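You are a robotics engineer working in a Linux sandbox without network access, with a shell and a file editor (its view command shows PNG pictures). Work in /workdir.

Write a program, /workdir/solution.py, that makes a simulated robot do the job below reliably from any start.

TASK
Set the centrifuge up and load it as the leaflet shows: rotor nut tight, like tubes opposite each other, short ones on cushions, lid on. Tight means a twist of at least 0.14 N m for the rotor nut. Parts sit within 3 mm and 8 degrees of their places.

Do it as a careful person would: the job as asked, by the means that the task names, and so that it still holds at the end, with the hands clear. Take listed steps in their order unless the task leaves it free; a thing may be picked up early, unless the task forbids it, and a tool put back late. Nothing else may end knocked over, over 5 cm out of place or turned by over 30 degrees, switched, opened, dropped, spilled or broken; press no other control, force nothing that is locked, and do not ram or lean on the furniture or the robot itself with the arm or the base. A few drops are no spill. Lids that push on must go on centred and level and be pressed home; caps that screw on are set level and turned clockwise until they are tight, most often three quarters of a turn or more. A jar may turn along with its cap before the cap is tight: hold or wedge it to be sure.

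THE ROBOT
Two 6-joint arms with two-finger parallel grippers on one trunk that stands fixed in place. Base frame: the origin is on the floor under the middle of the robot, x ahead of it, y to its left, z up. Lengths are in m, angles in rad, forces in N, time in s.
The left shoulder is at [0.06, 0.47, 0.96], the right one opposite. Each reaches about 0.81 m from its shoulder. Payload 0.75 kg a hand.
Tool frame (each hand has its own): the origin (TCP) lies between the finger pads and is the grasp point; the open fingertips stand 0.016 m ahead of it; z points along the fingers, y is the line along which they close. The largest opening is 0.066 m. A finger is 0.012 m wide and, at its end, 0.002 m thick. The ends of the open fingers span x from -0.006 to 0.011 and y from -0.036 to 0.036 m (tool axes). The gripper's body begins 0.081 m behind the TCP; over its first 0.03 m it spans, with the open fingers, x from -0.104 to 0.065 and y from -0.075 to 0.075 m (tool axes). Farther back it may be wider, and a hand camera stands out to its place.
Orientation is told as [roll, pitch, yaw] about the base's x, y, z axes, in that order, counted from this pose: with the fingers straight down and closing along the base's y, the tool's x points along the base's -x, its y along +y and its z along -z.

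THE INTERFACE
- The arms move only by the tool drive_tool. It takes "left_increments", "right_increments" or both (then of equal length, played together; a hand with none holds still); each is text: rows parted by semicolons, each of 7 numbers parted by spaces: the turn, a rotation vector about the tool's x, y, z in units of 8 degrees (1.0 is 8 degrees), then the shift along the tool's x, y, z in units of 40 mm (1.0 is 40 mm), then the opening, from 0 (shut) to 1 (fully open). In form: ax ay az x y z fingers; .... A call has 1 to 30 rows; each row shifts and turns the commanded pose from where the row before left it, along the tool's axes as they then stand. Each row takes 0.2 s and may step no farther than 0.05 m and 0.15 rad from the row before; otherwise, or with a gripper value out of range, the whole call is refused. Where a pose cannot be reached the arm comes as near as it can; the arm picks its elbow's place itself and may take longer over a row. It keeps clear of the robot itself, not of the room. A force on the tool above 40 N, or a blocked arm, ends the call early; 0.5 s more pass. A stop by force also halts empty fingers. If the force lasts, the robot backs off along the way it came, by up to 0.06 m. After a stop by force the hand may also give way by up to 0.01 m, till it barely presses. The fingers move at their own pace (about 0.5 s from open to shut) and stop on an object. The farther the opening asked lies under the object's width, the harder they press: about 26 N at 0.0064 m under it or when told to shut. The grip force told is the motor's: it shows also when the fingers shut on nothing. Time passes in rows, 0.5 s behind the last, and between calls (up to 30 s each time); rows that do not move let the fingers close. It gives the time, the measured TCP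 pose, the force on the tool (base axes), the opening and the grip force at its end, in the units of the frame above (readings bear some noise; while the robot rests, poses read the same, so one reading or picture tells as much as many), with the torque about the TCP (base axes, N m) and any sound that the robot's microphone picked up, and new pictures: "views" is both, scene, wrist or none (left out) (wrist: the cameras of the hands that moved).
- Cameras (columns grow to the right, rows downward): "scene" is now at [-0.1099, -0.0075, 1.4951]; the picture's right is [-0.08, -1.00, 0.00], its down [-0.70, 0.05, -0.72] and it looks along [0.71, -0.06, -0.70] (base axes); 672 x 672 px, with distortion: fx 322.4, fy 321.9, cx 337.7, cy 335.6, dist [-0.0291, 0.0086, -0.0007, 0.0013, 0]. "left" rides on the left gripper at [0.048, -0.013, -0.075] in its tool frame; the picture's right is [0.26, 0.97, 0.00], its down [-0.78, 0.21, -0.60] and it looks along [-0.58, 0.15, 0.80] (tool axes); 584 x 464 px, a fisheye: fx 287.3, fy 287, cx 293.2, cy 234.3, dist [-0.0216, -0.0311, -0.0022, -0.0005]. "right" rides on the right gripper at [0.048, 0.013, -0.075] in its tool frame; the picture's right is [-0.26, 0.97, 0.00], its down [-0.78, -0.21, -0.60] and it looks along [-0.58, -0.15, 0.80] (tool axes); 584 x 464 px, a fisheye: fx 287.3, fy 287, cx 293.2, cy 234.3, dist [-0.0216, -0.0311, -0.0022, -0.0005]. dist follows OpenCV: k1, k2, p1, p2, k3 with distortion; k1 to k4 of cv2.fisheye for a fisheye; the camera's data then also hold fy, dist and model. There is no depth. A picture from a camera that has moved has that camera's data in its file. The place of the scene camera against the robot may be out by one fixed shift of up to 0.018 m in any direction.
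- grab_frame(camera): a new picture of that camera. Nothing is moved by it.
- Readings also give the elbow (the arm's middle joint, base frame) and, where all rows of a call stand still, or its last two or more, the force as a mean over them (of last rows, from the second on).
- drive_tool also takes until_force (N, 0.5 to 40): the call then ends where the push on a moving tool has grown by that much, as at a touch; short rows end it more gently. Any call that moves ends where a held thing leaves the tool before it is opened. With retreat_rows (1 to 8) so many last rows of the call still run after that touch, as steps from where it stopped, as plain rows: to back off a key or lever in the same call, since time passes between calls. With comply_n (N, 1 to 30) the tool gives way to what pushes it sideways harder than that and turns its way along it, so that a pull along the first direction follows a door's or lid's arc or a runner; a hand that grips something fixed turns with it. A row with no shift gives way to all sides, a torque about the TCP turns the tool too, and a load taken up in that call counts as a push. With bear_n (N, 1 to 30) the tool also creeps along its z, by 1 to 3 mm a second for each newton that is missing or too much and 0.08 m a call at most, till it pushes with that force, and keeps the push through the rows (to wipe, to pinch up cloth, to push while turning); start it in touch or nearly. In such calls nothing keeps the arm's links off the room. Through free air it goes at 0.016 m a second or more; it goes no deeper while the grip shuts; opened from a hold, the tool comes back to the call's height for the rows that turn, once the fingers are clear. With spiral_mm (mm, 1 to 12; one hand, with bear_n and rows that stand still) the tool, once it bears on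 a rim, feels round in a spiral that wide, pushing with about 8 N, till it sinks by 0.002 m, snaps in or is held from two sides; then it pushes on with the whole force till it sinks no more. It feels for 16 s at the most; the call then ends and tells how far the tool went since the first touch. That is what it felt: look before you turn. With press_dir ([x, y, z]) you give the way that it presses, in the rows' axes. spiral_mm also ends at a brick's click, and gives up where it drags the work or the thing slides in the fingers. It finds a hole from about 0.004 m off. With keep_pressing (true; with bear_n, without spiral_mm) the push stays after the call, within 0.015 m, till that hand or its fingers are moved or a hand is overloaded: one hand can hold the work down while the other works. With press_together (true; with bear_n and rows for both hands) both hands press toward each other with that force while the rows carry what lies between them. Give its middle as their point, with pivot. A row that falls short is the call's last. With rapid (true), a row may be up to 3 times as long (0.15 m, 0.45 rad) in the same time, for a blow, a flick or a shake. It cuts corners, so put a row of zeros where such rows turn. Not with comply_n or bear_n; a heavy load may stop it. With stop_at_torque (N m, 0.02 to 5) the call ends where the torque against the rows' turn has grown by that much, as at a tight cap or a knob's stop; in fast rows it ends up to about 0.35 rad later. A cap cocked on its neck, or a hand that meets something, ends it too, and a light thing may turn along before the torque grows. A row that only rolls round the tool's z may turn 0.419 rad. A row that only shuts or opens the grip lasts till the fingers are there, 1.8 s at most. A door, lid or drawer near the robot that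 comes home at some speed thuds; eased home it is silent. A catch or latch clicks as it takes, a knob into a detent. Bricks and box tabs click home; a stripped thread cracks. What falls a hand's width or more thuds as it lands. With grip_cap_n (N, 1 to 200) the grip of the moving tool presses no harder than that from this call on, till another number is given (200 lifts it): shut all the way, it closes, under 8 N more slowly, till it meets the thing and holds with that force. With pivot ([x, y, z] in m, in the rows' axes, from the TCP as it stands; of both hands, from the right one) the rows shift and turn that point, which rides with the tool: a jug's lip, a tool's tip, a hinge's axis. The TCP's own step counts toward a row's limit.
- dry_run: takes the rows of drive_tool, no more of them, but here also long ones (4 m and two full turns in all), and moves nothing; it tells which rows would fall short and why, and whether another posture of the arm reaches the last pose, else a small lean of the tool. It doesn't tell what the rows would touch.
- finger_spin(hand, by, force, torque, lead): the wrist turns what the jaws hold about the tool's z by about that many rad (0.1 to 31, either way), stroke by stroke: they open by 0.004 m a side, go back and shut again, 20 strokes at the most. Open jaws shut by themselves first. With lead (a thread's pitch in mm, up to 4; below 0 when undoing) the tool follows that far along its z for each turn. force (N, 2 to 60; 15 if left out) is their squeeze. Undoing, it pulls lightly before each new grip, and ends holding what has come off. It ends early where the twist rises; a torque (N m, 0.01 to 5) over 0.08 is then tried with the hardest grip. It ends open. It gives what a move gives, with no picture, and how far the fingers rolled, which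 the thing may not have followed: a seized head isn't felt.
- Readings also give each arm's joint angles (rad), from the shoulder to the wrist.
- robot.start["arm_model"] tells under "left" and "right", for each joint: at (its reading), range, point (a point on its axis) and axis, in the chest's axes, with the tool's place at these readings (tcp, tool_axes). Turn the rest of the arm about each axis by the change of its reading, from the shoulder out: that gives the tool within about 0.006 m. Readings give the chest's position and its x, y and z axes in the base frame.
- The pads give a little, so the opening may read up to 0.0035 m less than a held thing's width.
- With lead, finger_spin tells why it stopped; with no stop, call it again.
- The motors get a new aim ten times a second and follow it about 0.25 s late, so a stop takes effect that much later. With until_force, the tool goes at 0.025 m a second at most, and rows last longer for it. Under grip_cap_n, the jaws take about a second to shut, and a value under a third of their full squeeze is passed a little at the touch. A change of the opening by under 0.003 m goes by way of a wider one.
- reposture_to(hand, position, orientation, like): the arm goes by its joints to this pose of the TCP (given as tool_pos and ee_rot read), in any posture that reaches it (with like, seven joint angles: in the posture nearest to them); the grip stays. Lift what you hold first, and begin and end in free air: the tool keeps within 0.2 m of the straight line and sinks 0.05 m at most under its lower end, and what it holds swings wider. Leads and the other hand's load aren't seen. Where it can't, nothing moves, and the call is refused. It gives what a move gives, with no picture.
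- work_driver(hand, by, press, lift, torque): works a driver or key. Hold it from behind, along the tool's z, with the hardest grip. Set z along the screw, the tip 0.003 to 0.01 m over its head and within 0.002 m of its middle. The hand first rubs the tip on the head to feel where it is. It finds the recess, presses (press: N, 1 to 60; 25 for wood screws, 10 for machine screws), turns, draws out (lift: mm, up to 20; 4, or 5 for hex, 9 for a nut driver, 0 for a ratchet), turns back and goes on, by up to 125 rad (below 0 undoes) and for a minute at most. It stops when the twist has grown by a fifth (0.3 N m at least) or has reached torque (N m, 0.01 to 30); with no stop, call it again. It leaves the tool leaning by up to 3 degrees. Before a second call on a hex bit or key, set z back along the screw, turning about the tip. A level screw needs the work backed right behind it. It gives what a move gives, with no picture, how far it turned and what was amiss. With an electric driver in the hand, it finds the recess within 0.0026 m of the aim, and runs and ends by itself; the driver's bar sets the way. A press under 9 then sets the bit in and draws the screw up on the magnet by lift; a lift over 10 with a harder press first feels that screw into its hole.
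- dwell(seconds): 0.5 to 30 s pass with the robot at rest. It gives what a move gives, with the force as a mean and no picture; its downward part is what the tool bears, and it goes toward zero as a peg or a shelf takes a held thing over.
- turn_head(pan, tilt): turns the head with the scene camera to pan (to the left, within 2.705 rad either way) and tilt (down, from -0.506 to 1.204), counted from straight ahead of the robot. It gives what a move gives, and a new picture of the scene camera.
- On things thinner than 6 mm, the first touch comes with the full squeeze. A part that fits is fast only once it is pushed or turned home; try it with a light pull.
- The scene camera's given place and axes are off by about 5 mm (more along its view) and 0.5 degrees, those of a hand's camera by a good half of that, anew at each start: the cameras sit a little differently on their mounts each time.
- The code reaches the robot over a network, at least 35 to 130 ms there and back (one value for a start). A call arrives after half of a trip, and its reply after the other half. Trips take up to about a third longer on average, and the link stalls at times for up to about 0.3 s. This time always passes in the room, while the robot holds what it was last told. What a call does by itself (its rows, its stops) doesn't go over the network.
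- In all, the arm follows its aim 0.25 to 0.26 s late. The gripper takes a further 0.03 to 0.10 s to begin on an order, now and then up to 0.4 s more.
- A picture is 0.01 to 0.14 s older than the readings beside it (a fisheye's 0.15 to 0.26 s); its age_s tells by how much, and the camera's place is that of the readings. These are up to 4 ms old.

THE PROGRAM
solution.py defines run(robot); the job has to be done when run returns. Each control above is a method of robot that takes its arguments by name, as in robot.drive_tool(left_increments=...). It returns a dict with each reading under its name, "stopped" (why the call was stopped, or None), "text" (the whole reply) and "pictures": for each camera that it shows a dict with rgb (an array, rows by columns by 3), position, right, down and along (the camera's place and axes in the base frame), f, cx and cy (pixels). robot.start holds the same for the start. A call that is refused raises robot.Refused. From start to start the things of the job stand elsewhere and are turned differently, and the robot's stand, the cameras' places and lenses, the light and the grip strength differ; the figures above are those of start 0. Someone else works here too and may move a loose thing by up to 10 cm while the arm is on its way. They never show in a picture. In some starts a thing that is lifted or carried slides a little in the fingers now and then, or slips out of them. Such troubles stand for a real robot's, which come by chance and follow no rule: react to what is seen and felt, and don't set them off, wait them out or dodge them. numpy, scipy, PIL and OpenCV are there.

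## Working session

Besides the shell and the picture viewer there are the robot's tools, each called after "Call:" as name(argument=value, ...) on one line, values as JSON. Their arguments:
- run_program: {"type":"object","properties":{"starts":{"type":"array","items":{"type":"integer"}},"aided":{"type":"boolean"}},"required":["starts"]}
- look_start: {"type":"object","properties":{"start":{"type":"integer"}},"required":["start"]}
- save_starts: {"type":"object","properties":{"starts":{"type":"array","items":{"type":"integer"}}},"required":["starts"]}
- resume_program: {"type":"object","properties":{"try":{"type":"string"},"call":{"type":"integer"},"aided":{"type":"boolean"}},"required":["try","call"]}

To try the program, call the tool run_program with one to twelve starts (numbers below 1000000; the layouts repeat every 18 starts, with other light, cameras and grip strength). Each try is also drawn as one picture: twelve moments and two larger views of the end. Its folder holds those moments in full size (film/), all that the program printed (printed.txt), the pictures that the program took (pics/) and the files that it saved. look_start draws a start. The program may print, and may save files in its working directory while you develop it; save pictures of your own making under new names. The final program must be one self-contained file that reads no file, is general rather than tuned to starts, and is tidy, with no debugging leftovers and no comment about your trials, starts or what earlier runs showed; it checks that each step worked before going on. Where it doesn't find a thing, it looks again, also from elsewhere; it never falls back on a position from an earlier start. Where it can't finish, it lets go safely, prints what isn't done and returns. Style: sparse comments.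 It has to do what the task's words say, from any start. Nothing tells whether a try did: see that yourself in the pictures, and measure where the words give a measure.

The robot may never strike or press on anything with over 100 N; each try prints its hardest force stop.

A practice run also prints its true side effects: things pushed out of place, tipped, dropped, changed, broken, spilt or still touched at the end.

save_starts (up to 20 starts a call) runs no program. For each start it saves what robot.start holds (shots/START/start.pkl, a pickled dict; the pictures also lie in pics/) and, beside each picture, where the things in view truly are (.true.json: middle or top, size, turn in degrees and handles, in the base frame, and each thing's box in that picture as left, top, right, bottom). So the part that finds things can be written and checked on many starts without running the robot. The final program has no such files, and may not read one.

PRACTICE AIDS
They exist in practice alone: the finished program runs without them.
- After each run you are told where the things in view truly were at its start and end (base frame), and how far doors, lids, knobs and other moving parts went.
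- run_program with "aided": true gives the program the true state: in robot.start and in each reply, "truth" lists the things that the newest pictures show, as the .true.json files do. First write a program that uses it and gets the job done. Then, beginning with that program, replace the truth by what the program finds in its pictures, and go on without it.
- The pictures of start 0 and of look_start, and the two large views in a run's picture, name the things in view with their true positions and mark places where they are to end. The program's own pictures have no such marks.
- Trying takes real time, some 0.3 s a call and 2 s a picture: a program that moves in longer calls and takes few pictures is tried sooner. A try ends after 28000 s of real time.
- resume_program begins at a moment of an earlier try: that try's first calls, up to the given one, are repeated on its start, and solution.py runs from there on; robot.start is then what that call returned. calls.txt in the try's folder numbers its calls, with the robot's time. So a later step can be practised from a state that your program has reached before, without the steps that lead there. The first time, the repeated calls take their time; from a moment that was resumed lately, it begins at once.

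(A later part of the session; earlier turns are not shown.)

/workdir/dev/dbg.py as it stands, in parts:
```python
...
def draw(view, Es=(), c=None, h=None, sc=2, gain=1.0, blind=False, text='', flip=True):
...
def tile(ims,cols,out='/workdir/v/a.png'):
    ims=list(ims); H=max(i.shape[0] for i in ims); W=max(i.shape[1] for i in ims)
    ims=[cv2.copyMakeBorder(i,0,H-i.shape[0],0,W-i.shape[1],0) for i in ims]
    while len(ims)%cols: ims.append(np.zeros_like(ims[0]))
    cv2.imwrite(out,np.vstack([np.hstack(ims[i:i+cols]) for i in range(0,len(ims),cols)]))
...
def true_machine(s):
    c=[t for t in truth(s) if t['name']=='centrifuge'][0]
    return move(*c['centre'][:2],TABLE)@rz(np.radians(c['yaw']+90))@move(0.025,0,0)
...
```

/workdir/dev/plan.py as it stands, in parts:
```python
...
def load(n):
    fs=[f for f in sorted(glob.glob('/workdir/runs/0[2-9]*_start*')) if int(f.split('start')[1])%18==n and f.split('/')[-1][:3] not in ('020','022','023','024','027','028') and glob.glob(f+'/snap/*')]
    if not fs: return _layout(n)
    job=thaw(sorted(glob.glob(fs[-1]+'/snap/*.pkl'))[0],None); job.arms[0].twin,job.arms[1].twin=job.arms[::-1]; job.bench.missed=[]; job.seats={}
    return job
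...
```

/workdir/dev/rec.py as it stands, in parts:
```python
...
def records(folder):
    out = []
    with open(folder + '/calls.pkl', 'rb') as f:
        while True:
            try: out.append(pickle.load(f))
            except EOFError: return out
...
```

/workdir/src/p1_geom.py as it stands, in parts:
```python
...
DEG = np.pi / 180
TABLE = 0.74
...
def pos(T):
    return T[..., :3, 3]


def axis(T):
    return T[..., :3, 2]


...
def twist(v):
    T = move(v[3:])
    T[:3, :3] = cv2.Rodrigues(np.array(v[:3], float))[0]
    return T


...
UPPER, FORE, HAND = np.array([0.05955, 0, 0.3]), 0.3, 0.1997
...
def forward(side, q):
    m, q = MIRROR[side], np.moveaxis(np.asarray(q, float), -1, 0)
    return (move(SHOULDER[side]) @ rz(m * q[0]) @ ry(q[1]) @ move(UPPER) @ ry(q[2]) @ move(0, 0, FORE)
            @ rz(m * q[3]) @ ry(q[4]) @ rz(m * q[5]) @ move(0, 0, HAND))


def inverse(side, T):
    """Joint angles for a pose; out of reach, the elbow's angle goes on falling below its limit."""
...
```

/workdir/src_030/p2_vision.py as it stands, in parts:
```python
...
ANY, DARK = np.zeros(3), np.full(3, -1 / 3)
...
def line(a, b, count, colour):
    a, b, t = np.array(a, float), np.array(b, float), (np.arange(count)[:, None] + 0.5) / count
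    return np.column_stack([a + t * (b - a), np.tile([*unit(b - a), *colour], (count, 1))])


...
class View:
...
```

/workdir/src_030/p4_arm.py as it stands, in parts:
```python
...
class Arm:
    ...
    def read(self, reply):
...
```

```bash
cd /workdir && ls runs | tail -12 && grep -n "purple" runs/031_start58/log.txt | head -60 | cut -c1-220
```

```text
030_start51
030_start52
031_start54
031_start55
031_start56
031_start57
031_start58
031_start64
031_start66
031_start67
031_start68
031_start71
26: 59  312 part purple tube [8.78 0.56] [   2.5    1.8    0.2  560.5 -183.5  742.5]
27: 59  312 part purple tube [7.2 0.5] [   0.7    1.8   -0.2  563.1 -265.8  739.2]
612:601 1977 options purple tube [ 0.56 -0.2   0.74] [(np.float64(0.3), 'r', 'purple tube', [0.511, 0.037, 0.78])]
614:603 1987 far purple tube right 0.59 0.97 85 [   0.     4.4   -0.1  555.8 -189.9  742.3] [-2.3  6.3 -0.8]
622:610 2003 place purple tube 0.2 [ 1.03  0.72  1.05 -0.3   0.73 -0.38]
689:667 2192 options purple tube [ 0.57 -0.27  0.74] [(np.float64(0.6), 'r', 'purple tube', [0.367, 0.103, 0.78])]
691:669 2200 far purple tube right 0.74 0.84 87 [   4.2    4.6   -0.4  559.4 -267.1  740.1] [-13.6   5.7   0.4]
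699:676 2215 TROUBLE the purple tube could not be held over its place
700:677 2217 place purple tube 0.2 [ 0.5   0.15  2.23 -0.44  1.04  2.35]
708:689 2249 options purple tube [ 0.33 -0.41  0.74] [(np.float64(0.6), 'r', 'purple tube', [0.367, 0.103, 0.78])]
709:691 2255 far purple tube right 0.39 0.01 85 [  -4.4   -2.6   -0.2  331.8 -418.6  738.5] [-0.6 -9.3 -1.5]
712:693 2260 TROUBLE the purple tube is not where it was
713:697 2269 hunted purple tube 1 [  63.3   54.4  -82.8  335.2 -394.   726.4] (np.float64(0.660783068329338), np.float64(0.7195121951219512))
714:697 2272 options purple tube [ 0.34 -0.39  0.73] [(np.float64(0.5), 'r', 'purple tube', [0.367, 0.103, 0.78])]
719:709 2292 options purple tube [ 0.34 -0.39  0.73] [(np.float64(0.5), 'r', 'purple tube', [0.367, 0.103, 0.78])]
724:721 2308 options purple tube [ 0.34 -0.39  0.73] [(np.float64(0.5), 'r', 'purple tube', [0.367, 0.103, 0.78])]
729:733 2325 options purple tube [ 0.34 -0.39  0.73] [(np.float64(0.5), 'r', 'purple tube', [0.367, 0.103, 0.78])]
734:745 2344 options purple tube [ 0.34 -0.39  0.73] [(np.float64(0.5), 'r', 'purple tube', [0.367, 0.103, 0.78])]
739:757 2361 options purple tube [ 0.34 -0.39  0.73] [(np.float64(0.5), 'r', 'purple tube', [0.367, 0.103, 0.78])]
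744:769 2379 options purple tube [ 0.34 -0.39  0.73] [(np.float64(0.5), 'r', 'purple tube', [0.367, 0.103, 0.78])]
749:781 2398 options purple tube [ 0.34 -0.39  0.73] [(np.float64(0.5), 'r', 'purple tube', [0.367, 0.103, 0.78])]
754:793 2414 options purple tube [ 0.34 -0.39  0.73] [(np.float64(0.5), 'r', 'purple tube', [0.367, 0.103, 0.78])]
759:805 2431 options purple tube [ 0.34 -0.39  0.73] [(np.float64(0.5), 'r', 'purple tube', [0.367, 0.103, 0.78])]
764:817 2448 options purple tube [ 0.34 -0.39  0.73] [(np.float64(0.5), 'r', 'purple tube', [0.367, 0.103, 0.78])]
769:829 2466 options purple tube [ 0.34 -0.39  0.73] [(np.float64(0.5), 'r', 'purple tube', [0.367, 0.103, 0.78])]
774:841 2484 options purple tube [ 0.34 -0.39  0.73] [(np.float64(0.5), 'r', 'purple tube', [0.367, 0.103, 0.78])]
779:853 2503 options purple tube [ 0.34 -0.39  0.73] [(np.float64(0.5), 'r', 'purple tube', [0.367, 0.103, 0.78])]
784:865 2522 options purple tube [ 0.34 -0.39  0.73] [(np.float64(0.5), 'r', 'purple tube', [0.367, 0.103, 0.78])]
789:877 2540 options purple tube [ 0.34 -0.39  0.73] [(np.float64(0.5), 'r', 'purple tube', [0.367, 0.103, 0.78])]
794:889 2558 options purple tube [ 0.34 -0.39  0.73] [(np.float64(0.5), 'r', 'purple tube', [0.367, 0.103, 0.78])]
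799:901 2577 options purple tube [ 0.34 -0.39  0.73] [(np.float64(0.5), 'r', 'purple tube', [0.367, 0.103, 0.78])]
804:913 2594 options purple tube [ 0.34 -0.39  0.73] [(np.float64(0.5), 'r', 'purple tube', [0.367, 0.103, 0.78])]
809:925 2612 options purple tube [ 0.34 -0.39  0.73] [(np.float64(0.5), 'r', 'purple tube', [0.367, 0.103, 0.78])]
```

```bash
cd /workdir && cat dev/plan.py dev/raw.py dev/sh.py dev/smoke.py dev/ld.py dev/ed.py dev/st.py dev/cx.py
```

```text
# planner-only walk through the job, from the survey snapshots of earlier runs
exec(open('/workdir/dev/ld.py').read()); exec(open('/workdir/dev/lay.py').read())
out=[]
def note(*a):
    if a[0]=='slide': out.append('slide%s%.1f'%(a[1][0],a[2]))
    if a[0]=='room' and a[1]: out.append(str([(k[:4],c) for k,c in a[1]]))
    if a[0]=='pairs' and V: out.append(str(a[1].round(1).tolist()))
    if a[0]=='TROUBLE': out.append('!!'+str(a[1]))
V=os.environ.get('V')
snapshot=lambda *a:0
class Stop(BaseException): pass
def bring(s,a,p,seat):
    c,T=s.planner.grip(a,p,seat); q=a.joints(T); a.held,a.hold=p,inv(T)@p.T
    e=a.joints(seat.pose(max(seat.release,0))@s.planner.spin(a,seat)[1]@inv(a.hold))[2] if not isinstance(seat,Bed) else 9; a.held=None
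    tilt=np.degrees(np.arctan2(-axis(a.hold)[0],-axis(a.hold)[2]))
    if V or c>3.5 or e<0.7 or isinstance(seat,Stopover) or p.kind is CUSHION: out.append('%s:%s%.1f/%.0f/e%.2f,%.2f%s'%(p.kind.name[:3],a.side[0],c,tilt,q[2],e,'>%s'%pos(seat.pose())[:2].round(2) if isinstance(seat,Stopover) else ''))
    p.T=seat.pose()
    if not isinstance(seat,Stopover): p.seated=True; seat.part=p
oslide=Job.slide
def slide(s,by):
    n=[0]
    def travel(*a):
        n[0]+=1
        if n[0]==2: raise Stop
    s.travel=travel
    try: oslide(s,by)
    except Stop: pass
    s.bench.machine.T=move(by*0.93,0,0)@s.bench.machine.T
def hunt(s,k):
    while sum(p.kind is k for p in s.bench.parts)<k.count:
        out.append('(added %s)'%k.name); s.bench.parts.append(Part(k,s.planner.stopovers(Part(k,move(0,0,0)),False)[0].pose()))
def fasten(s,nut,rotor): nut.T=rotor.T@move(0,0,HUB_TOP)
Job.bring,Job.slide,Job.hunt,Job.fasten,Job.press,Job.inspect,Job.recover=bring,slide,hunt,fasten,lambda *a:0,lambda *a:0,lambda *a:0
def load(n):
    fs=[f for f in sorted(glob.glob('/workdir/runs/0[2-9]*_start*')) if int(f.split('start')[1])%18==n and f.split('/')[-1][:3] not in ('020','022','023','024','027','028') and glob.glob(f+'/snap/*')]
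    if not fs: return _layout(n)
    job=thaw(sorted(glob.glob(fs[-1]+'/snap/*.pkl'))[0],None); job.arms[0].twin,job.arms[1].twin=job.arms[::-1]; job.bench.missed=[]; job.seats={}
    return job
for n in map(int,sys.argv[1:]):
    t0=time.time(); job=load(n); job.robot=type('R',(),{'Refused':KeyError}); del out[:]
    for a in job.arms: a.q=job.home(a)
    try: job.work()
    except (Trouble,Missing) as t: out.append('FAIL %s'%t)
    print('L%d'%n,' '.join(out).replace("'",''),'%.0fs'%(time.time()-t0),flush=True)
# raw.py RUN n... : raw pictures at call numbers, upscaled crop
exec(open('/workdir/dev/ld.py').read())
R=records(glob.glob('/workdir/runs/'+sys.argv[1]+'*')[0]); ims=[]
crop=[int(x) for x in os.environ['C'].split(',')] if 'C' in os.environ else None
for n in sys.argv[2:]:
    r=unpack(R[int(n)][2])
    for c,p in (r.get('pictures') or {}).items():
        v=View(p); v.rgb=p['rgb'].astype(np.float32)
        ims.append(draw(v,c=crop[:2],h=crop[2],sc=320/crop[2],text='%s %s'%(n,c),gain=1.3) if crop else draw(v,sc=1.1,text='%s %s'%(n,c),gain=1.3))
    if os.environ.get('T'):
        for t in r.get('truth') or []:
            if os.environ['T'] in t['name']: print(n,{k:v for k,v in t.items() if k not in('box','handles')})
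tile(ims,min(len(ims),3))
import sys,glob,cv2,numpy as np
run=glob.glob('/workdir/runs/'+sys.argv[1]+'*')[0]; a,b=int(sys.argv[2]),int(sys.argv[3]); tags=sys.argv[4].split(',') if len(sys.argv)>4 else None
fs=[f for f in sorted(glob.glob(run+'/show/*.jpg')) if a<=int(f.split('/')[-1].split('_')[0])<=b and (not tags or f[:-4].split('_')[-1] in tags)]
ims=[cv2.resize(cv2.imread(f),(380,380)) for f in fs[:20]]; c=min(5,len(ims))
while len(ims)%c: ims.append(ims[0]*0)
cv2.imwrite('/workdir/v/a.png',np.vstack([np.hstack(ims[i:i+c]) for i in range(0,len(ims),c)])); print(len(fs))
# perfect kinematics, stale pictures: only to shake out Python errors
exec(open('/workdir/dev/ld.py').read())
import tempfile; os.chdir(tempfile.mkdtemp())
class Fake(Replayer):
    def __init__(s,folder,n):
        super().__init__(folder,n); s.last=[r for _,_,r in s.log[:n+1] if 'left_tool_pos' in r][-1].copy(); s.last.pop('pictures',None)
        s.q={k:np.delete(s.last[k+'_joint angles'],2) for k in SHOULDER}; s.cmd=dict(s.q); s.job=None
        s.shots=[(c,p) for _,_,r in s.log[n:] for c,p in (r.get('pictures') or {}).items()]
    def reply(s):
        s.n+=1; r=dict(s.last,stopped=None,text='')
        for a in s.job.arms:
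            k=a.side; q=s.q[k]; T=forward(k,q)@ry(np.pi)
            r.update({k+'_tool_pos':pos(T),k+'_ee_rot':Rotation.from_matrix(T[:3,:3]).as_euler('xyz'),k+'_joint angles':np.insert(q,2,0),k+'_opening':max(a.grip*STROKE,2*s.want.grip_radius-0.002 if s.want else 0)})
        return r
    def setq(s,k,c):
        s.cmd[k]=c; a=[a for a in s.job.arms if a.side==k][0]; s.q[k]=c-SAG*gravity(k,c)-a.taut*PLAY
    def drive_tool(s,**kw):
        k='left' if 'left_increments' in kw else 'right'; a=[a for a in s.job.arms if a.side==k][0]
        s.setq(k,a.order); return s.reply()
    def reposture_to(s,hand,like,**kw): s.setq(hand,np.delete(like,2)); return s.reply()
    def grab_frame(s,camera):
        s.n+=1; ps=[p for c,p in s.shots if c==camera]
        if camera=='scene': ps=[r['pictures']['scene'] for _,_,r in s.log if 'scene' in (r.get('pictures') or {})]; return unpack({'pictures':{camera:ps[-1]}})
        a=[a for a in s.job.arms if a.side==camera][0]; C=forward(camera,s.q[camera])@a.told_mount
        p=dict(min(ps,key=lambda p:norm(np.array(p['position'])-pos(C))+0.1*norm(np.array(p['right'])-C[:3,0])),position=pos(C),right=C[:3,0],down=C[:3,1],along=C[:3,2])
        return unpack({'pictures':{camera:p}})
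run_,snap=sys.argv[1],int(sys.argv[2])
r=Fake('/workdir/runs/'+run_,snap); LOG['robot']=r; job=r.job=thaw('/workdir/runs/%s/snap/%04d.pkl'%(run_,snap),r); r.want=None
snapshot=lambda *a:0
oldpick=Handler.pick
def pick(self,arm,part,seat): r.want=part.kind; return oldpick(self,arm,part,seat)
Handler.pick=pick
oldfit=fit
def fit(views,shape,T,*a,**k): oldfit(views,shape,T,*a,**k); return T,0.9
olds=search
def search(views,shape,T,tw,*a,**k): olds(views,shape,T,tw[:3],*a,**k); return T
Station.notice=lambda *a:0
for k in ('sleeves','cushions','tubes','lid'): job.seats.pop(k,None)
if len(sys.argv)>3:
    seat=Seat(SLEEVE, job.bench.all(ROTOR,True)[0], MOUTH @ move(0, 0, -0.058), (0.058,), 0.008, 0.03, 0.058)
    arm,part,seat=job.planner.next_move(job.arms,[seat]); job.pick(arm,part,seat); job.bench.turn_rotor(0.1); job.coax(arm,seat,job.poise(arm,seat)); job.place(arm,seat)
    seat=Seat(SLEEVE, job.bench.all(ROTOR,True)[0], rz(np.pi)@MOUTH @ move(0, 0, -0.058), (0.058,), 0.008, 0.03, 0.058)
    arm,part,seat=job.planner.next_move(job.arms,[seat]); job.pick(arm,part,seat); job.recover()
    part.T=move(0.6,0.45,TABLE+0.011)@ry(np.pi/2); print(job.planner.next_move(job.arms,[seat])); job.bring(*job.planner.turning(job.arms,part)[1:])
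else: job.work(); job.finish()
import glob, os
for f in sorted(glob.glob('/workdir/'+os.environ.get('SRC','src')+'/p*.py'))+['/workdir/dev/dbg.py','/workdir/dev/rec.py']: exec(compile(open(f).read(),f,'exec'))
def sub(f,a,b,n=1):
    s=open(f).read(); assert s.count(a)>=1,(f,a); assert n==0 or s.count(a)==n,(f,a,s.count(a)); open(f,'w').write(s.replace(a,b))
p1,p2,p3,p4,p5,p6,p7,p8,p9=['/workdir/src/'+x+'.py' for x in 'p1_geom p2_vision p3_things p4_arm p5_bench p6_plan p7_see p8_job p9_job'.split()]
import sys,glob,re
for run in sorted(glob.glob('/workdir/runs/'+sys.argv[1]+'*')):
    out=[];cur=None
    for l in open(run+'/log.txt'):
        w=l.split()
        if len(w)<3 or not w[0].isdigit(): continue
        n,t,tag=int(w[0]),int(w[1]),w[2]
        if tag=='options': cur=dict(n=n,t=t,k=w[3][:3],b=0,tilt='',w='',arm='',tr=[]); out.append(cur)
        if cur is None: continue
        if tag=='far': cur['arm']='L' if 'left' in l else 'R'
        if tag=='grip': 
            v=[float(x) for x in re.findall(r'-?\d+\.?\d*',l.split('[')[1])]
            from scipy.spatial.transform import Rotation as Ro; import numpy as np
            z=Ro.from_rotvec(np.radians(v[:3])).as_matrix()[:,2]; cur['tilt']=round(np.degrees(np.arctan2(-z[0],-z[2])))
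        if tag=='no': cur['w']='nw'
        if tag=='blocked': cur['b']+=1
        if tag=='TROUBLE': cur['tr'].append(''.join(x[0] for x in w[5:]))
    print(run[-11:],' '.join('%s%s@%d/%s%s%s%s'%(c['k'],c['arm'],c['n'],c['tilt'],c['w'],'*'*c['b'],'!'+','.join(c['tr'][:3]) if c['tr'] else '') for c in out))
import sys,glob,re,collections
ev=[]
for run in sorted(glob.glob('/workdir/runs/'+sys.argv[1]+'*')):
    for l in open(run+'/log.txt'):
        w=l.split()
        if len(w)>3 and w[2]=='coax':
            v=[float(x) for x in l.split('[')[1].split(']')[0].split()]
            if w[4]=='0': ev.append([run[-2:],w[0],w[3],float(w[6]),[]])
            ev[-1][4].append((w[5],v[2]<-2.5))
st=collections.defaultdict(lambda:[0,0])
for e in ev:
    for v,ok in e[4]: k=(e[2],'deep' if e[3]<-2.8 else 'rim',v); st[k][0]+=ok; st[k][1]+=1
print('; '.join('%s@%s %s %.0f %s%s'%(e[0],e[1],e[2],e[3],''.join(v[1] for v,_ in e[4]),'+' if e[4][-1][1] else '-') for e in ev))
for k in sorted(st): print(k,st[k])
```

```bash
cd /workdir && sed -n '689,722p' runs/031_start58/log.txt | cut -c1-260; cat > /tmp/a.py <<'E'
exec(open('/workdir/dev/ld.py').read())
R=records('/workdir/runs/031_start58')
for n in range(694,712):
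    name,kw,r=R[n]
    print(n,name,{k:(str(v)[:60]) for k,v in kw.items()},np.round(r.get('right_tool_pos',0),3),np.round(r.get('right_joint angles',0),2),r.get('right_ft_force'),r.get('stopped'))
print(R[698][2]['text'])
E
python3 /tmp/a.py
```

```text
667 2192 options purple tube [ 0.57 -0.27  0.74] [(np.float64(0.6), 'r', 'purple tube', [0.367, 0.103, 0.78])]
669 2200   tray 0.59 [ 0.   0.   0.3  3.5 -2.1  0. ]
669 2200 far purple tube right 0.74 0.84 87 [   4.2    4.6   -0.4  559.4 -267.1  740.1] [-13.6   5.7   0.4]
669 2200   grip 0.6 [ -71.6 -124.    26.1   52.4    0.    69.5] [ 0.58  0.86  1.11 -0.59  1.3   1.8 ]
671 2206   near 0.73 83 [  6.6 -11.8   2.1] [  -7.5   -1.9    0.3  566.  -278.9  742.2]
671 2206    settle [ -0.1   0.1  -0.2 -18.8  -1.6 -20.1] [0.8 0.2 1.6]
672 2208    settle [ -0.4  -0.    0.1  -8.7   1.4 -15.1] [1.2 0.4 1.3]
673 2208    settle [ 0.2 -0.1  0.2 -3.5 -1.1 -4.7] [ 0.8 -0.1  0.9]
674 2209    settle [-0.4  0.1  0.  -0.2  1.  -1.2] [0.2 0.4 0.4]
675 2211   shut 14.6 [ 0.4 -0.1  0.   0.  -1.   1.1]
676 2215 TROUBLE the purple tube could not be held over its place
677 2217 place purple tube 0.2 [ 0.5   0.15  2.23 -0.44  1.04  2.35]
681 2233   held 0.78 [66, 66] [ 0.7 -0.9 -0.3 -0.2 -0.5  0.1] to seat [ -1.4   0.8 -29.3  -3.1  -2.   21.5]
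681 2233    lower [-1.5  0.4] [-3.1 -2.  21.5] [-0.1  0.3  2.4] 0
682 2236    lower [-0.4  0.1] [ 0.3 -0.8 15.1] [0.3 0.3 2.5] 0
683 2237    lower [-0.2 -0.1] [-0.3 -0.1  8.8] [ 0.5 -0.1  2.4] 0
684 2239    lower [0.  0.1] [ 0.1 -0.1  2.3] [1.1 0.2 2.3] 0
685 2240    lower [0.1 0.1] [ 0.4  0.3 -1.9] [-0.6  0.4  8.4] 0
686 2241    lower [ 0.2 -0.1] [ 2.1 -0.  -2.1] [-2.9  0.6 19.4] 3
689 2249 options purple tube [ 0.33 -0.41  0.74] [(np.float64(0.6), 'r', 'purple tube', [0.367, 0.103, 0.78])]
691 2255 far purple tube right 0.39 0.01 85 [  -4.4   -2.6   -0.2  331.8 -418.6  738.5] [-0.6 -9.3 -1.5]
691 2255   grip 0.7 [ -88.3 -115.    32.1   52.4   -0.    69.5] [ 0.71  0.32  2.3  -0.79  1.08  2.61]
693 2260   near 0.22 85 [ 0.1 -0.6 -1.5] [  -4.4   -6.2    1.2  332.  -419.2  737. ]
693 2260 TROUBLE the purple tube is not where it was
697 2269 hunted purple tube 1 [  63.3   54.4  -82.8  335.2 -394.   726.4] (np.float64(0.660783068329338), np.float64(0.7195121951219512))
697 2272 options purple tube [ 0.34 -0.39  0.73] [(np.float64(0.5), 'r', 'purple tube', [0.367, 0.103, 0.78])]
698 2277 TEXT right stopped in row 12 (right hand): the force on the tool passed its limit at 40 N (the readings are from after the stop); the commanded pose is now the measured one ['stops so far: 1, the hardest at 40 N', 'stopped in row 12 (right hand): the 
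702 2281 TEXT right stopped in row 3 (right hand): the force on the tool passed its limit at 40 N (the readings are from after the stop); the commanded pose is now the measured one ['stops so far: 2, the hardest at 40 N', 'stopped in row 3 (right hand): the fo
706 2287 TEXT right stopped in row 3 (right hand): the force on the tool passed its limit at 40 N (the readings are from after the stop); the commanded pose is now the measured one ['stops so far: 3, the hardest at 40 N', 'stopped in row 3 (right hand): the fo
709 2290 TROUBLE the right arm was stopped on its way
709 2292 options purple tube [ 0.34 -0.39  0.73] [(np.float64(0.5), 'r', 'purple tube', [0.367, 0.103, 0.78])]
710 2295 TEXT right stopped in row 3 (right hand): the force on the tool passed its limit at 40 N (the readings are from after the stop); the commanded pose is now the measured one ['stops so far: 4, the hardest at 40 N', 'stopped in row 3 (right hand): the fo
714 2299 TEXT right stopped in row 3 (right hand): the force on the tool passed its limit at 40 N (the readings are from after the stop); the commanded pose is now the measured one ['stops so far: 5, the hardest at 40 N', 'stopped in row 3 (right hand): the fo
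718 2304 TEXT right stopped in row 3 (right hand): the force on the tool passed its limit at 40 N (the readings are from after the stop); the commanded pose is now the measured one ['stops so far: 6, the hardest at 40 N', 'stopped in row 3 (right hand): the fo
694 drive_tool {'right_increments': '0.000000 -0.000000 0.000000 0.000000 0.000000 -0.000000 0.53', 'rapid': 'False'} [ 0.32 -0.41  0.85] [ 0.71  0.23  0.    2.3  -0.76  1.14  2.54] [0.3, 1.0, 1.3] None
695 drive_tool {'right_increments': '-0.173592 0.133665 0.203707 -0.373570 0.138147 -0.491003 0.5', 'rapid': 'False'} [ 0.32 -0.41  0.91] [ 0.71  0.06  0.    2.26 -0.7   1.3   2.38] [0.6, -0.2, -2.9] None
696 drive_tool {'right_increments': '0.091796 0.200255 0.078176 0.048119 -0.115468 0.081913 1.000', 'rapid': 'False'} [ 0.34 -0.37  0.95] [ 0.29 -0.31  0.    2.31  0.11  0.84  2.3 ] [3.6, 0.2, 0.7] None
697 grab_frame {'camera': 'right'} 0 0 None None
698 drive_tool {'right_increments': '0.180660 -0.184372 -0.038295 -0.092284 0.055984 0.193744 0.3', 'rapid': 'False'} [ 0.33 -0.5   0.91] [-0.44 -0.05  0.    2.25  0.5   1.18  1.09] [-0.4, 1.0, -0.4] stopped in row 12 (right hand): the force on the tool passed its limit at 40 N (the readings are from after the stop); the commanded pose is now the measured one
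699 reposture_to {'hand': 'right', 'position': '[0.3291061887172143, -0.49651678474623756, 0.914037087416512', 'like': '[-0.43383610527263194, -0.060961641945459166, 0.0, 2.2463623', 'orientation': '[-0.05334293254022704, 0.48902074807231966, -1.7834437201028'} [ 0.33 -0.5   0.91] [-0.44 -0.05  0.    2.25  0.5   1.18  1.09] [-0.2, 0.8, -0.9] None
700 reposture_to {'hand': 'left', 'position': '[0.36348605168381093, 0.20352604881361125, 1.034065420679641', 'like': '[0.7091353074854311, -0.07812915513075255, 0.0, 1.7929960888', 'orientation': '[0.2363402442474385, -0.2798532023346634, -1.491071735844801'} [ 0.33 -0.5   0.91] [-0.44 -0.05  0.    2.25  0.5   1.18  1.09] [-0.1, 0.9, -0.1] None
701 drive_tool {'right_increments': '-0.127227 -0.045438 -0.081508 0.240545 0.014122 -0.484828 0.', 'rapid': 'False'} [ 0.33 -0.5   0.93] [-0.44 -0.09  0.    2.23  0.49  1.23  1.11] [0.4, 0.8, -2.9] None
702 drive_tool {'right_increments': '0.119982 0.319958 -0.045184 -0.491985 0.025673 0.179611 0.39', 'rapid': 'False'} [ 0.33 -0.49  0.93] [-0.45 -0.08  0.    2.23  0.53  1.24  1.07] [0.4, 1.8, -1.9] stopped in row 3 (right hand): the force on the tool passed its limit at 40 N (the readings are from after the stop); the commanded pose is now the measured one
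703 reposture_to {'hand': 'right', 'position': '[0.3303856666931181, -0.494725151434252, 0.9310410986600972]', 'like': '[-0.4505228706197813, -0.08353154373919111, 0.0, 2.219649918', 'orientation': '[-0.042461544832907094, 0.5297243094613329, -1.7680922491877'} [ 0.33 -0.49  0.93] [-0.45 -0.08  0.    2.23  0.53  1.24  1.07] [-0.7, 0.6, -0.6] None
704 reposture_to {'hand': 'left', 'position': '[0.3634430011037563, 0.20356416964120527, 1.0344466509085883', 'like': '[0.7091231805152103, -0.07842725174399995, 0.0, 1.7920188139', 'orientation': '[0.2362476881668566, -0.2797786481386635, -1.491062565579627'} [ 0.33 -0.49  0.93] [-0.45 -0.08  0.    2.23  0.53  1.24  1.07] [-0.8, 1.1, 0.4] None
705 drive_tool {'right_increments': '-0.121792 -0.048183 -0.113477 0.261953 0.009837 -0.473368 0.', 'rapid': 'False'} [ 0.33 -0.49  0.94] [-0.45 -0.1   0.    2.2   0.52  1.3   1.09] [0.1, 0.8, -3.5] None
706 drive_tool {'right_increments': '0.176426 0.260001 0.068403 -0.548446 -0.060868 0.345936 0.39', 'rapid': 'False'} [ 0.33 -0.49  0.94] [-0.47 -0.09  0.    2.21  0.56  1.3   1.03] [-1.3, 2.0, -1.2] stopped in row 3 (right hand): the force on the tool passed its limit at 40 N (the readings are from after the stop); the commanded pose is now the measured one
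707 reposture_to {'hand': 'right', 'position': '[0.3314207827814035, -0.4924193984369219, 0.9437627308998715', 'like': '[-0.46788869296742586, -0.095494016775647, 0.0, 2.2014853837', 'orientation': '[-0.017233513595583005, 0.5751472409514338, -1.7291349728675'} [ 0.33 -0.49  0.94] [-0.47 -0.09  0.    2.21  0.56  1.3   1.03] [0.1, 0.6, -0.6] None
708 reposture_to {'hand': 'left', 'position': '[0.3637081619466785, 0.20347135593785745, 1.0347784522190409', 'like': '[0.7088967196886261, -0.07782464434457531, 0.0, 1.7902616064', 'orientation': '[0.23643426546178203, -0.2798196768624248, -1.49099498533461'} [ 0.33 -0.49  0.94] [-0.47 -0.09  0.    2.21  0.56  1.3   1.03] [0.3, -1.3, -0.7] None
709 drive_tool {'right_increments': '-0.107986 -0.060888 -0.063229 0.280219 0.009846 -0.463022 0.', 'rapid': 'False'} [ 0.33 -0.49  0.95] [-0.47 -0.11  0.    2.18  0.55  1.34  1.06] [1.5, -0.8, -2.7] None
710 drive_tool {'right_increments': '0.139179 0.187236 0.125284 -0.613353 -0.043641 0.375094 0.39', 'rapid': 'False'} [ 0.33 -0.49  0.95] [-0.48 -0.09  0.    2.2   0.59  1.32  0.98] [-1.4, 1.6, -1.7] stopped in row 3 (right hand): the force on the tool passed its limit at 40 N (the readings are from after the stop); the commanded pose is now the measured one
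711 reposture_to {'hand': 'right', 'position': '[0.33215558216486407, -0.4915380956595663, 0.949589838894631', 'like': '[-0.48478183215232734, -0.09572493557211414, 0.0, 2.19462114', 'orientation': '[0.011512576499397742, 0.6109811860352599, -1.68912221646793'} [ 0.33 -0.49  0.95] [-0.48 -0.09  0.    2.2   0.59  1.32  0.98] [-1.3, 1.3, -0.3] None
clock: 1120.1
left_tool_pos: [0.363, 0.2045, 1.0243]
left_ee_rot: [0.218, -0.262, -1.485]
left_ft_force: [1.1, -1.1, 1.3]
left_wrist_torque: [0.1, 0.09, 0.02]
left_opening: 0.0658
left_gripper_force: 0.1
left_joint angles: [0.709, -0.061, 0.0, 1.801, 0.026, 1.063, -0.757]
left_elbow: [0.0915, 0.4436, 1.2631]
right_tool_pos: [0.3271, -0.4958, 0.9101]
right_ee_rot: [-0.07, 0.492, -1.793]
right_ft_force: [-0.4, 1.0, -0.4]
right_wrist_torque: [0.06, -0.04, -0.1]
right_opening: 0.0262
right_gripper_force: 0.0
right_joint angles: [-0.435, -0.049, 0.0, 2.251, 0.504, 1.178, 1.086]
right_elbow: [0.1031, -0.4877, 1.2607]
right joints allow a turn about the tool's z of: [1.92, -4.014]
chest position: [-0.0001, -0.0002, 0.96]
chest axes: [[1.0, -0.0001, 0.0], [0.0001, 1.0, 0.0], [0.0, 0.0, 1.0]]
head pan, tilt: [0.0, 0.852]
stops so far: 1, the hardest at 40 N
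stopped in row 12 (right hand): the force on the tool passed its limit at 40 N (the readings are from after the stop); the commanded pose is now the measured one
```

```bash
cd /workdir && ls runs/031_start58 runs/031_start58/film; cat > /tmp/a.py <<'E'
exec(open('/workdir/dev/ld.py').read())
R=records('/workdir/runs/031_start58')
for n in (698,702,706):
    name,kw,r=R[n]
    prev=[x for x in R[:n] if 'right_tool_pos' in x[2]][-1][2]
    q=np.delete(prev['right_joint angles'],2); T=forward('right',q)
    print(n,kw['rapid'],r['clock']-prev['clock'])
    for row in kw['right_increments'].split(';'):
        v=np.array([float(x) for x in row.split()]); T=T@twist(v[:6]*np.repeat([8*DEG,0.04],3))
        print('   ',pos(T).round(3),inverse('right',T).round(2),(pos(T)-HAND*axis(T)).round(3))
    print(r['right_joint angles'])
E
python3 /tmp/a.py; tail -30 runs/031_start58/printed.txt
```

```text
runs/031_start58:
calls.pkl
calls.txt
film
film.png
log.txt
pics
printed.txt
show
snap
solution.py

runs/031_start58/film:
00_0s.png
01_45s.png
02_92s.png
03_142s.png
04_225s.png
05_314s.png
06_494s.png
07_682s.png
08_890s.png
09_1045s.png
10_1222s.png
11_1386s.png
698 False 5.699999999999818
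    [ 0.34 -0.37  0.94] [ 0.28 -0.27  2.29  0.11  0.85  2.28] [ 0.3  -0.4   1.13]
    [ 0.34 -0.39  0.94] [ 0.21 -0.24  2.29  0.14  0.88  2.17] [ 0.31 -0.42  1.13]
    [ 0.34 -0.41  0.93] [ 0.12 -0.21  2.28  0.18  0.92  2.03] [ 0.32 -0.44  1.12]
    [ 0.34 -0.43  0.92] [ 0.03 -0.18  2.27  0.22  0.96  1.88] [ 0.32 -0.46  1.12]
    [ 0.34 -0.44  0.92] [-0.06 -0.15  2.27  0.26  0.99  1.74] [ 0.33 -0.48  1.11]
    [ 0.34 -0.46  0.91] [-0.15 -0.12  2.26  0.3   1.03  1.6 ] [ 0.33 -0.51  1.1 ]
    [ 0.34 -0.47  0.91] [-0.23 -0.09  2.26  0.34  1.06  1.46] [ 0.33 -0.54  1.1 ]
    [ 0.33 -0.49  0.9 ] [-0.32 -0.06  2.25  0.38  1.1   1.32] [ 0.33 -0.56  1.09]
    [ 0.33 -0.51  0.9 ] [-0.41 -0.03  2.24  0.43  1.14  1.17] [ 0.33 -0.59  1.08]
    [ 0.32 -0.52  0.9 ] [-0.5   0.    2.24  0.47  1.17  1.03] [ 0.32 -0.61  1.07]
    [ 0.32 -0.53  0.9 ] [-0.59  0.03  2.23  0.51  1.21  0.89] [ 0.31 -0.64  1.07]
    [ 0.32 -0.54  0.9 ] [-0.65  0.05  2.22  0.54  1.23  0.79] [ 0.3  -0.65  1.06]
    [ 0.32 -0.55  0.9 ] [-0.67  0.06  2.22  0.55  1.24  0.75] [ 0.3  -0.66  1.06]
    [ 0.32 -0.55  0.9 ] [-0.67  0.06  2.22  0.55  1.24  0.75] [ 0.3  -0.66  1.06]
[-0.435, -0.049, 0.0, 2.251, 0.504, 1.178, 1.086]
702 False 1.0
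    [ 0.32 -0.51  0.91] [-0.5  -0.02  2.23  0.52  1.23  1.01] [ 0.32 -0.61  1.08]
    [ 0.32 -0.53  0.9 ] [-0.59  0.03  2.23  0.54  1.23  0.87] [ 0.31 -0.64  1.07]
    [ 0.32 -0.55  0.89] [-0.68  0.07  2.23  0.57  1.24  0.73] [ 0.3  -0.66  1.05]
    [ 0.32 -0.55  0.89] [-0.68  0.07  2.23  0.57  1.24  0.73] [ 0.3  -0.66  1.05]
[-0.452, -0.075, 0.0, 2.227, 0.529, 1.243, 1.07]
706 False 1.0
    [ 0.32 -0.51  0.92] [-0.51 -0.03  2.22  0.53  1.28  1.  ] [ 0.32 -0.61  1.09]
    [ 0.32 -0.52  0.9 ] [-0.6   0.02  2.24  0.55  1.26  0.87] [ 0.31 -0.64  1.07]
    [ 0.31 -0.54  0.89] [-0.68  0.08  2.25  0.57  1.24  0.73] [ 0.29 -0.66  1.05]
    [ 0.31 -0.54  0.89] [-0.68  0.08  2.25  0.57  1.24  0.73] [ 0.29 -0.66  1.05]
[-0.469, -0.086, 0.0, 2.208, 0.56, 1.295, 1.026]
the rotor slipped out of the fingers
no grip was found on the sleeve
no hand can get at the sleeve
the fingers missed the sleeve
the purple tube could not be held over its place
the purple tube is not where it was
the right arm was stopped on its way
the right arm was stopped on its way
the right arm was stopped on its way
the right arm was stopped on its way
the right arm was stopped on its way
the right arm was stopped on its way
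the right arm was stopped on its way
the right arm was stopped on its way
the right arm was stopped on its way
the right arm was stopped on its way
the right arm was stopped on its way
the right arm was stopped on its way
the right arm was stopped on its way
the right arm was stopped on its way
the right arm was stopped on its way
the right arm was stopped on its way
the right arm was stopped on its way
the right arm was stopped on its way
the right arm was stopped on its way
the right arm was stopped on its way
Not done: the tubes the right arm was stopped on its way
```

View /workdir/runs/031_start58/film/11_1386s.png

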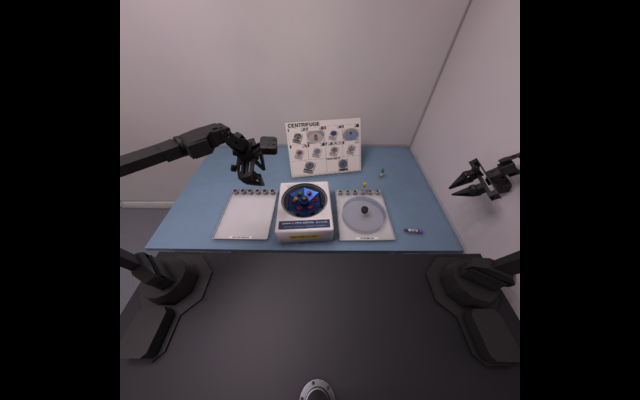

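```bash
cd /workdir && python3 dev/raw.py 031_start58 697 && python3 - <<'E'
exec(open('/workdir/dev/ld.py').read())
R=records('/workdir/runs/031_start58')
for t in R[0][2]['truth']: print(t['name'],t.get('centre'),t.get('size'))
print([ (n,c) for n,(a,b,r) in enumerate(R) for c in (r.get('pictures') or {}) if c=='scene'])
E
cp v/a.png v/b.png
```

```text
centrifuge [0.415, 0.069, 0.794] [0.24, 0.29, 0.108]
damper ring [0.4, 0.561, 0.745] [0.036, 0.036, 0.01]
rotor [0.449, 0.376, 0.767] [0.152, 0.171, 0.046]
tube sleeve [0.653, 0.302, 0.773] [0.024, 0.022, 0.066]
yellow-capped tube [0.563, -0.148, 0.785] [0.016, 0.016, 0.083]
tube sleeve [0.763, 0.432, 0.773] [0.024, 0.022, 0.066]
purple-capped tube [0.565, -0.268, 0.785] [0.016, 0.016, 0.083]
tube sleeve [0.639, 0.18, 0.773] [0.024, 0.022, 0.066]
tube cushion [0.293, 0.425, 0.754] [0.013, 0.013, 0.02]
short green-capped tube [0.627, -0.286, 0.771] [0.016, 0.016, 0.063]
tube sleeve [0.651, -0.016, 0.773] [0.024, 0.022, 0.066]
yellow-capped tube [0.564, -0.228, 0.785] [0.016, 0.016, 0.083]
tube sleeve [0.269, 0.373, 0.773] [0.024, 0.022, 0.066]
purple-capped tube [0.563, -0.188, 0.785] [0.016, 0.016, 0.083]
tube sleeve [0.661, 0.356, 0.773] [0.024, 0.022, 0.066]
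tube cushion [0.469, 0.22, 0.75] [0.013, 0.013, 0.02]
[(0, 'scene'), (5, 'scene')]
```

```bash
cd /workdir && ls shots; cat > /tmp/a.py <<'E'
exec(open('/workdir/dev/ld.py').read())
ims=[]
for s in range(18):
    st=pickle.load(open(f'/workdir/shots/{s}/start.pkl','rb'))
    v=View(st['pictures']['scene']); v.rgb=st['pictures']['scene']['rgb'].astype(np.float32)
    Es=[line([0.2,y,TABLE],[0.95,y,TABLE],16,ANY) for y in (-0.7,-0.6,0.6,0.7)]
    ims.append(draw(v,Es,sc=0.55,text=str(s),gain=1.3)[:270])
    print(s,st['left_tool_pos'],st['right_tool_pos'],pos(true_machine(s)).round(2))
tile(ims,4)
E
python3 /tmp/a.py
```

```text
0
1
10
11
12
13
14
15
16
17
2
3
4
5
6
7
8
9
0 [0.3539, 0.6822, 1.0068] [0.2321, -0.6738, 1.0622] [ 0.44 -0.04  0.74]
1 [0.3745, 0.6529, 1.0366] [0.3724, -0.2918, 1.0464] [ 0.45 -0.13  0.74]
2 [0.2972, 0.1922, 1.1078] [0.3417, -0.0922, 1.0297] [0.46 0.06 0.74]
3 [0.3484, 0.0633, 0.9915] [0.4056, -0.3629, 1.0516] [ 0.46 -0.13  0.74]
4 [0.3146, 0.1636, 1.0685] [0.3481, -0.0644, 0.9919] [0.44 0.07 0.74]
5 [0.3404, 0.0986, 1.0387] [0.3107, -0.17, 1.0765] [ 0.45 -0.05  0.74]
6 [0.3194, 0.1528, 1.0535] [0.328, -0.1339, 1.0467] [0.43 0.07 0.74]
7 [0.2734, 0.098, 1.0666] [0.3236, -0.1441, 1.0352] [0.44 0.01 0.74]
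8 [0.3288, 0.1322, 1.0193] [0.323, -0.1438, 1.0141] [ 0.45 -0.01  0.74]
9 [0.2841, 0.0589, 1.042] [0.3163, -0.1596, 1.0305] [ 0.43 -0.14  0.74]
10 [0.3396, 0.1005, 1.0437] [0.3282, -0.1334, 0.9923] [ 0.44 -0.05  0.74]
11 [0.4137, 0.2185, 0.9932] [0.3277, -0.1339, 0.9925] [0.48 0.06 0.74]
12 [0.3546, 0.68, 0.9773] [0.3764, -0.1817, 1.0171] [ 0.44 -0.05  0.74]
13 [0.3262, 0.1381, 0.9928] [0.3252, -0.1403, 1.0495] [ 0.46 -0.05  0.74]
14 [0.3374, 0.1079, 0.9933] [0.3041, -0.1815, 1.087] [ 0.45 -0.03  0.74]
15 [0.3293, 0.7112, 0.9796] [0.318, -0.1567, 1.0623] [ 0.46 -0.02  0.74]
16 [0.3132, 0.166, 1.0444] [0.3355, -0.1118, 0.9921] [ 0.44 -0.03  0.74]
17 [0.3643, 0.2044, 1.0177] [0.3411, -0.0934, 0.9922] [0.44 0.07 0.74]
```

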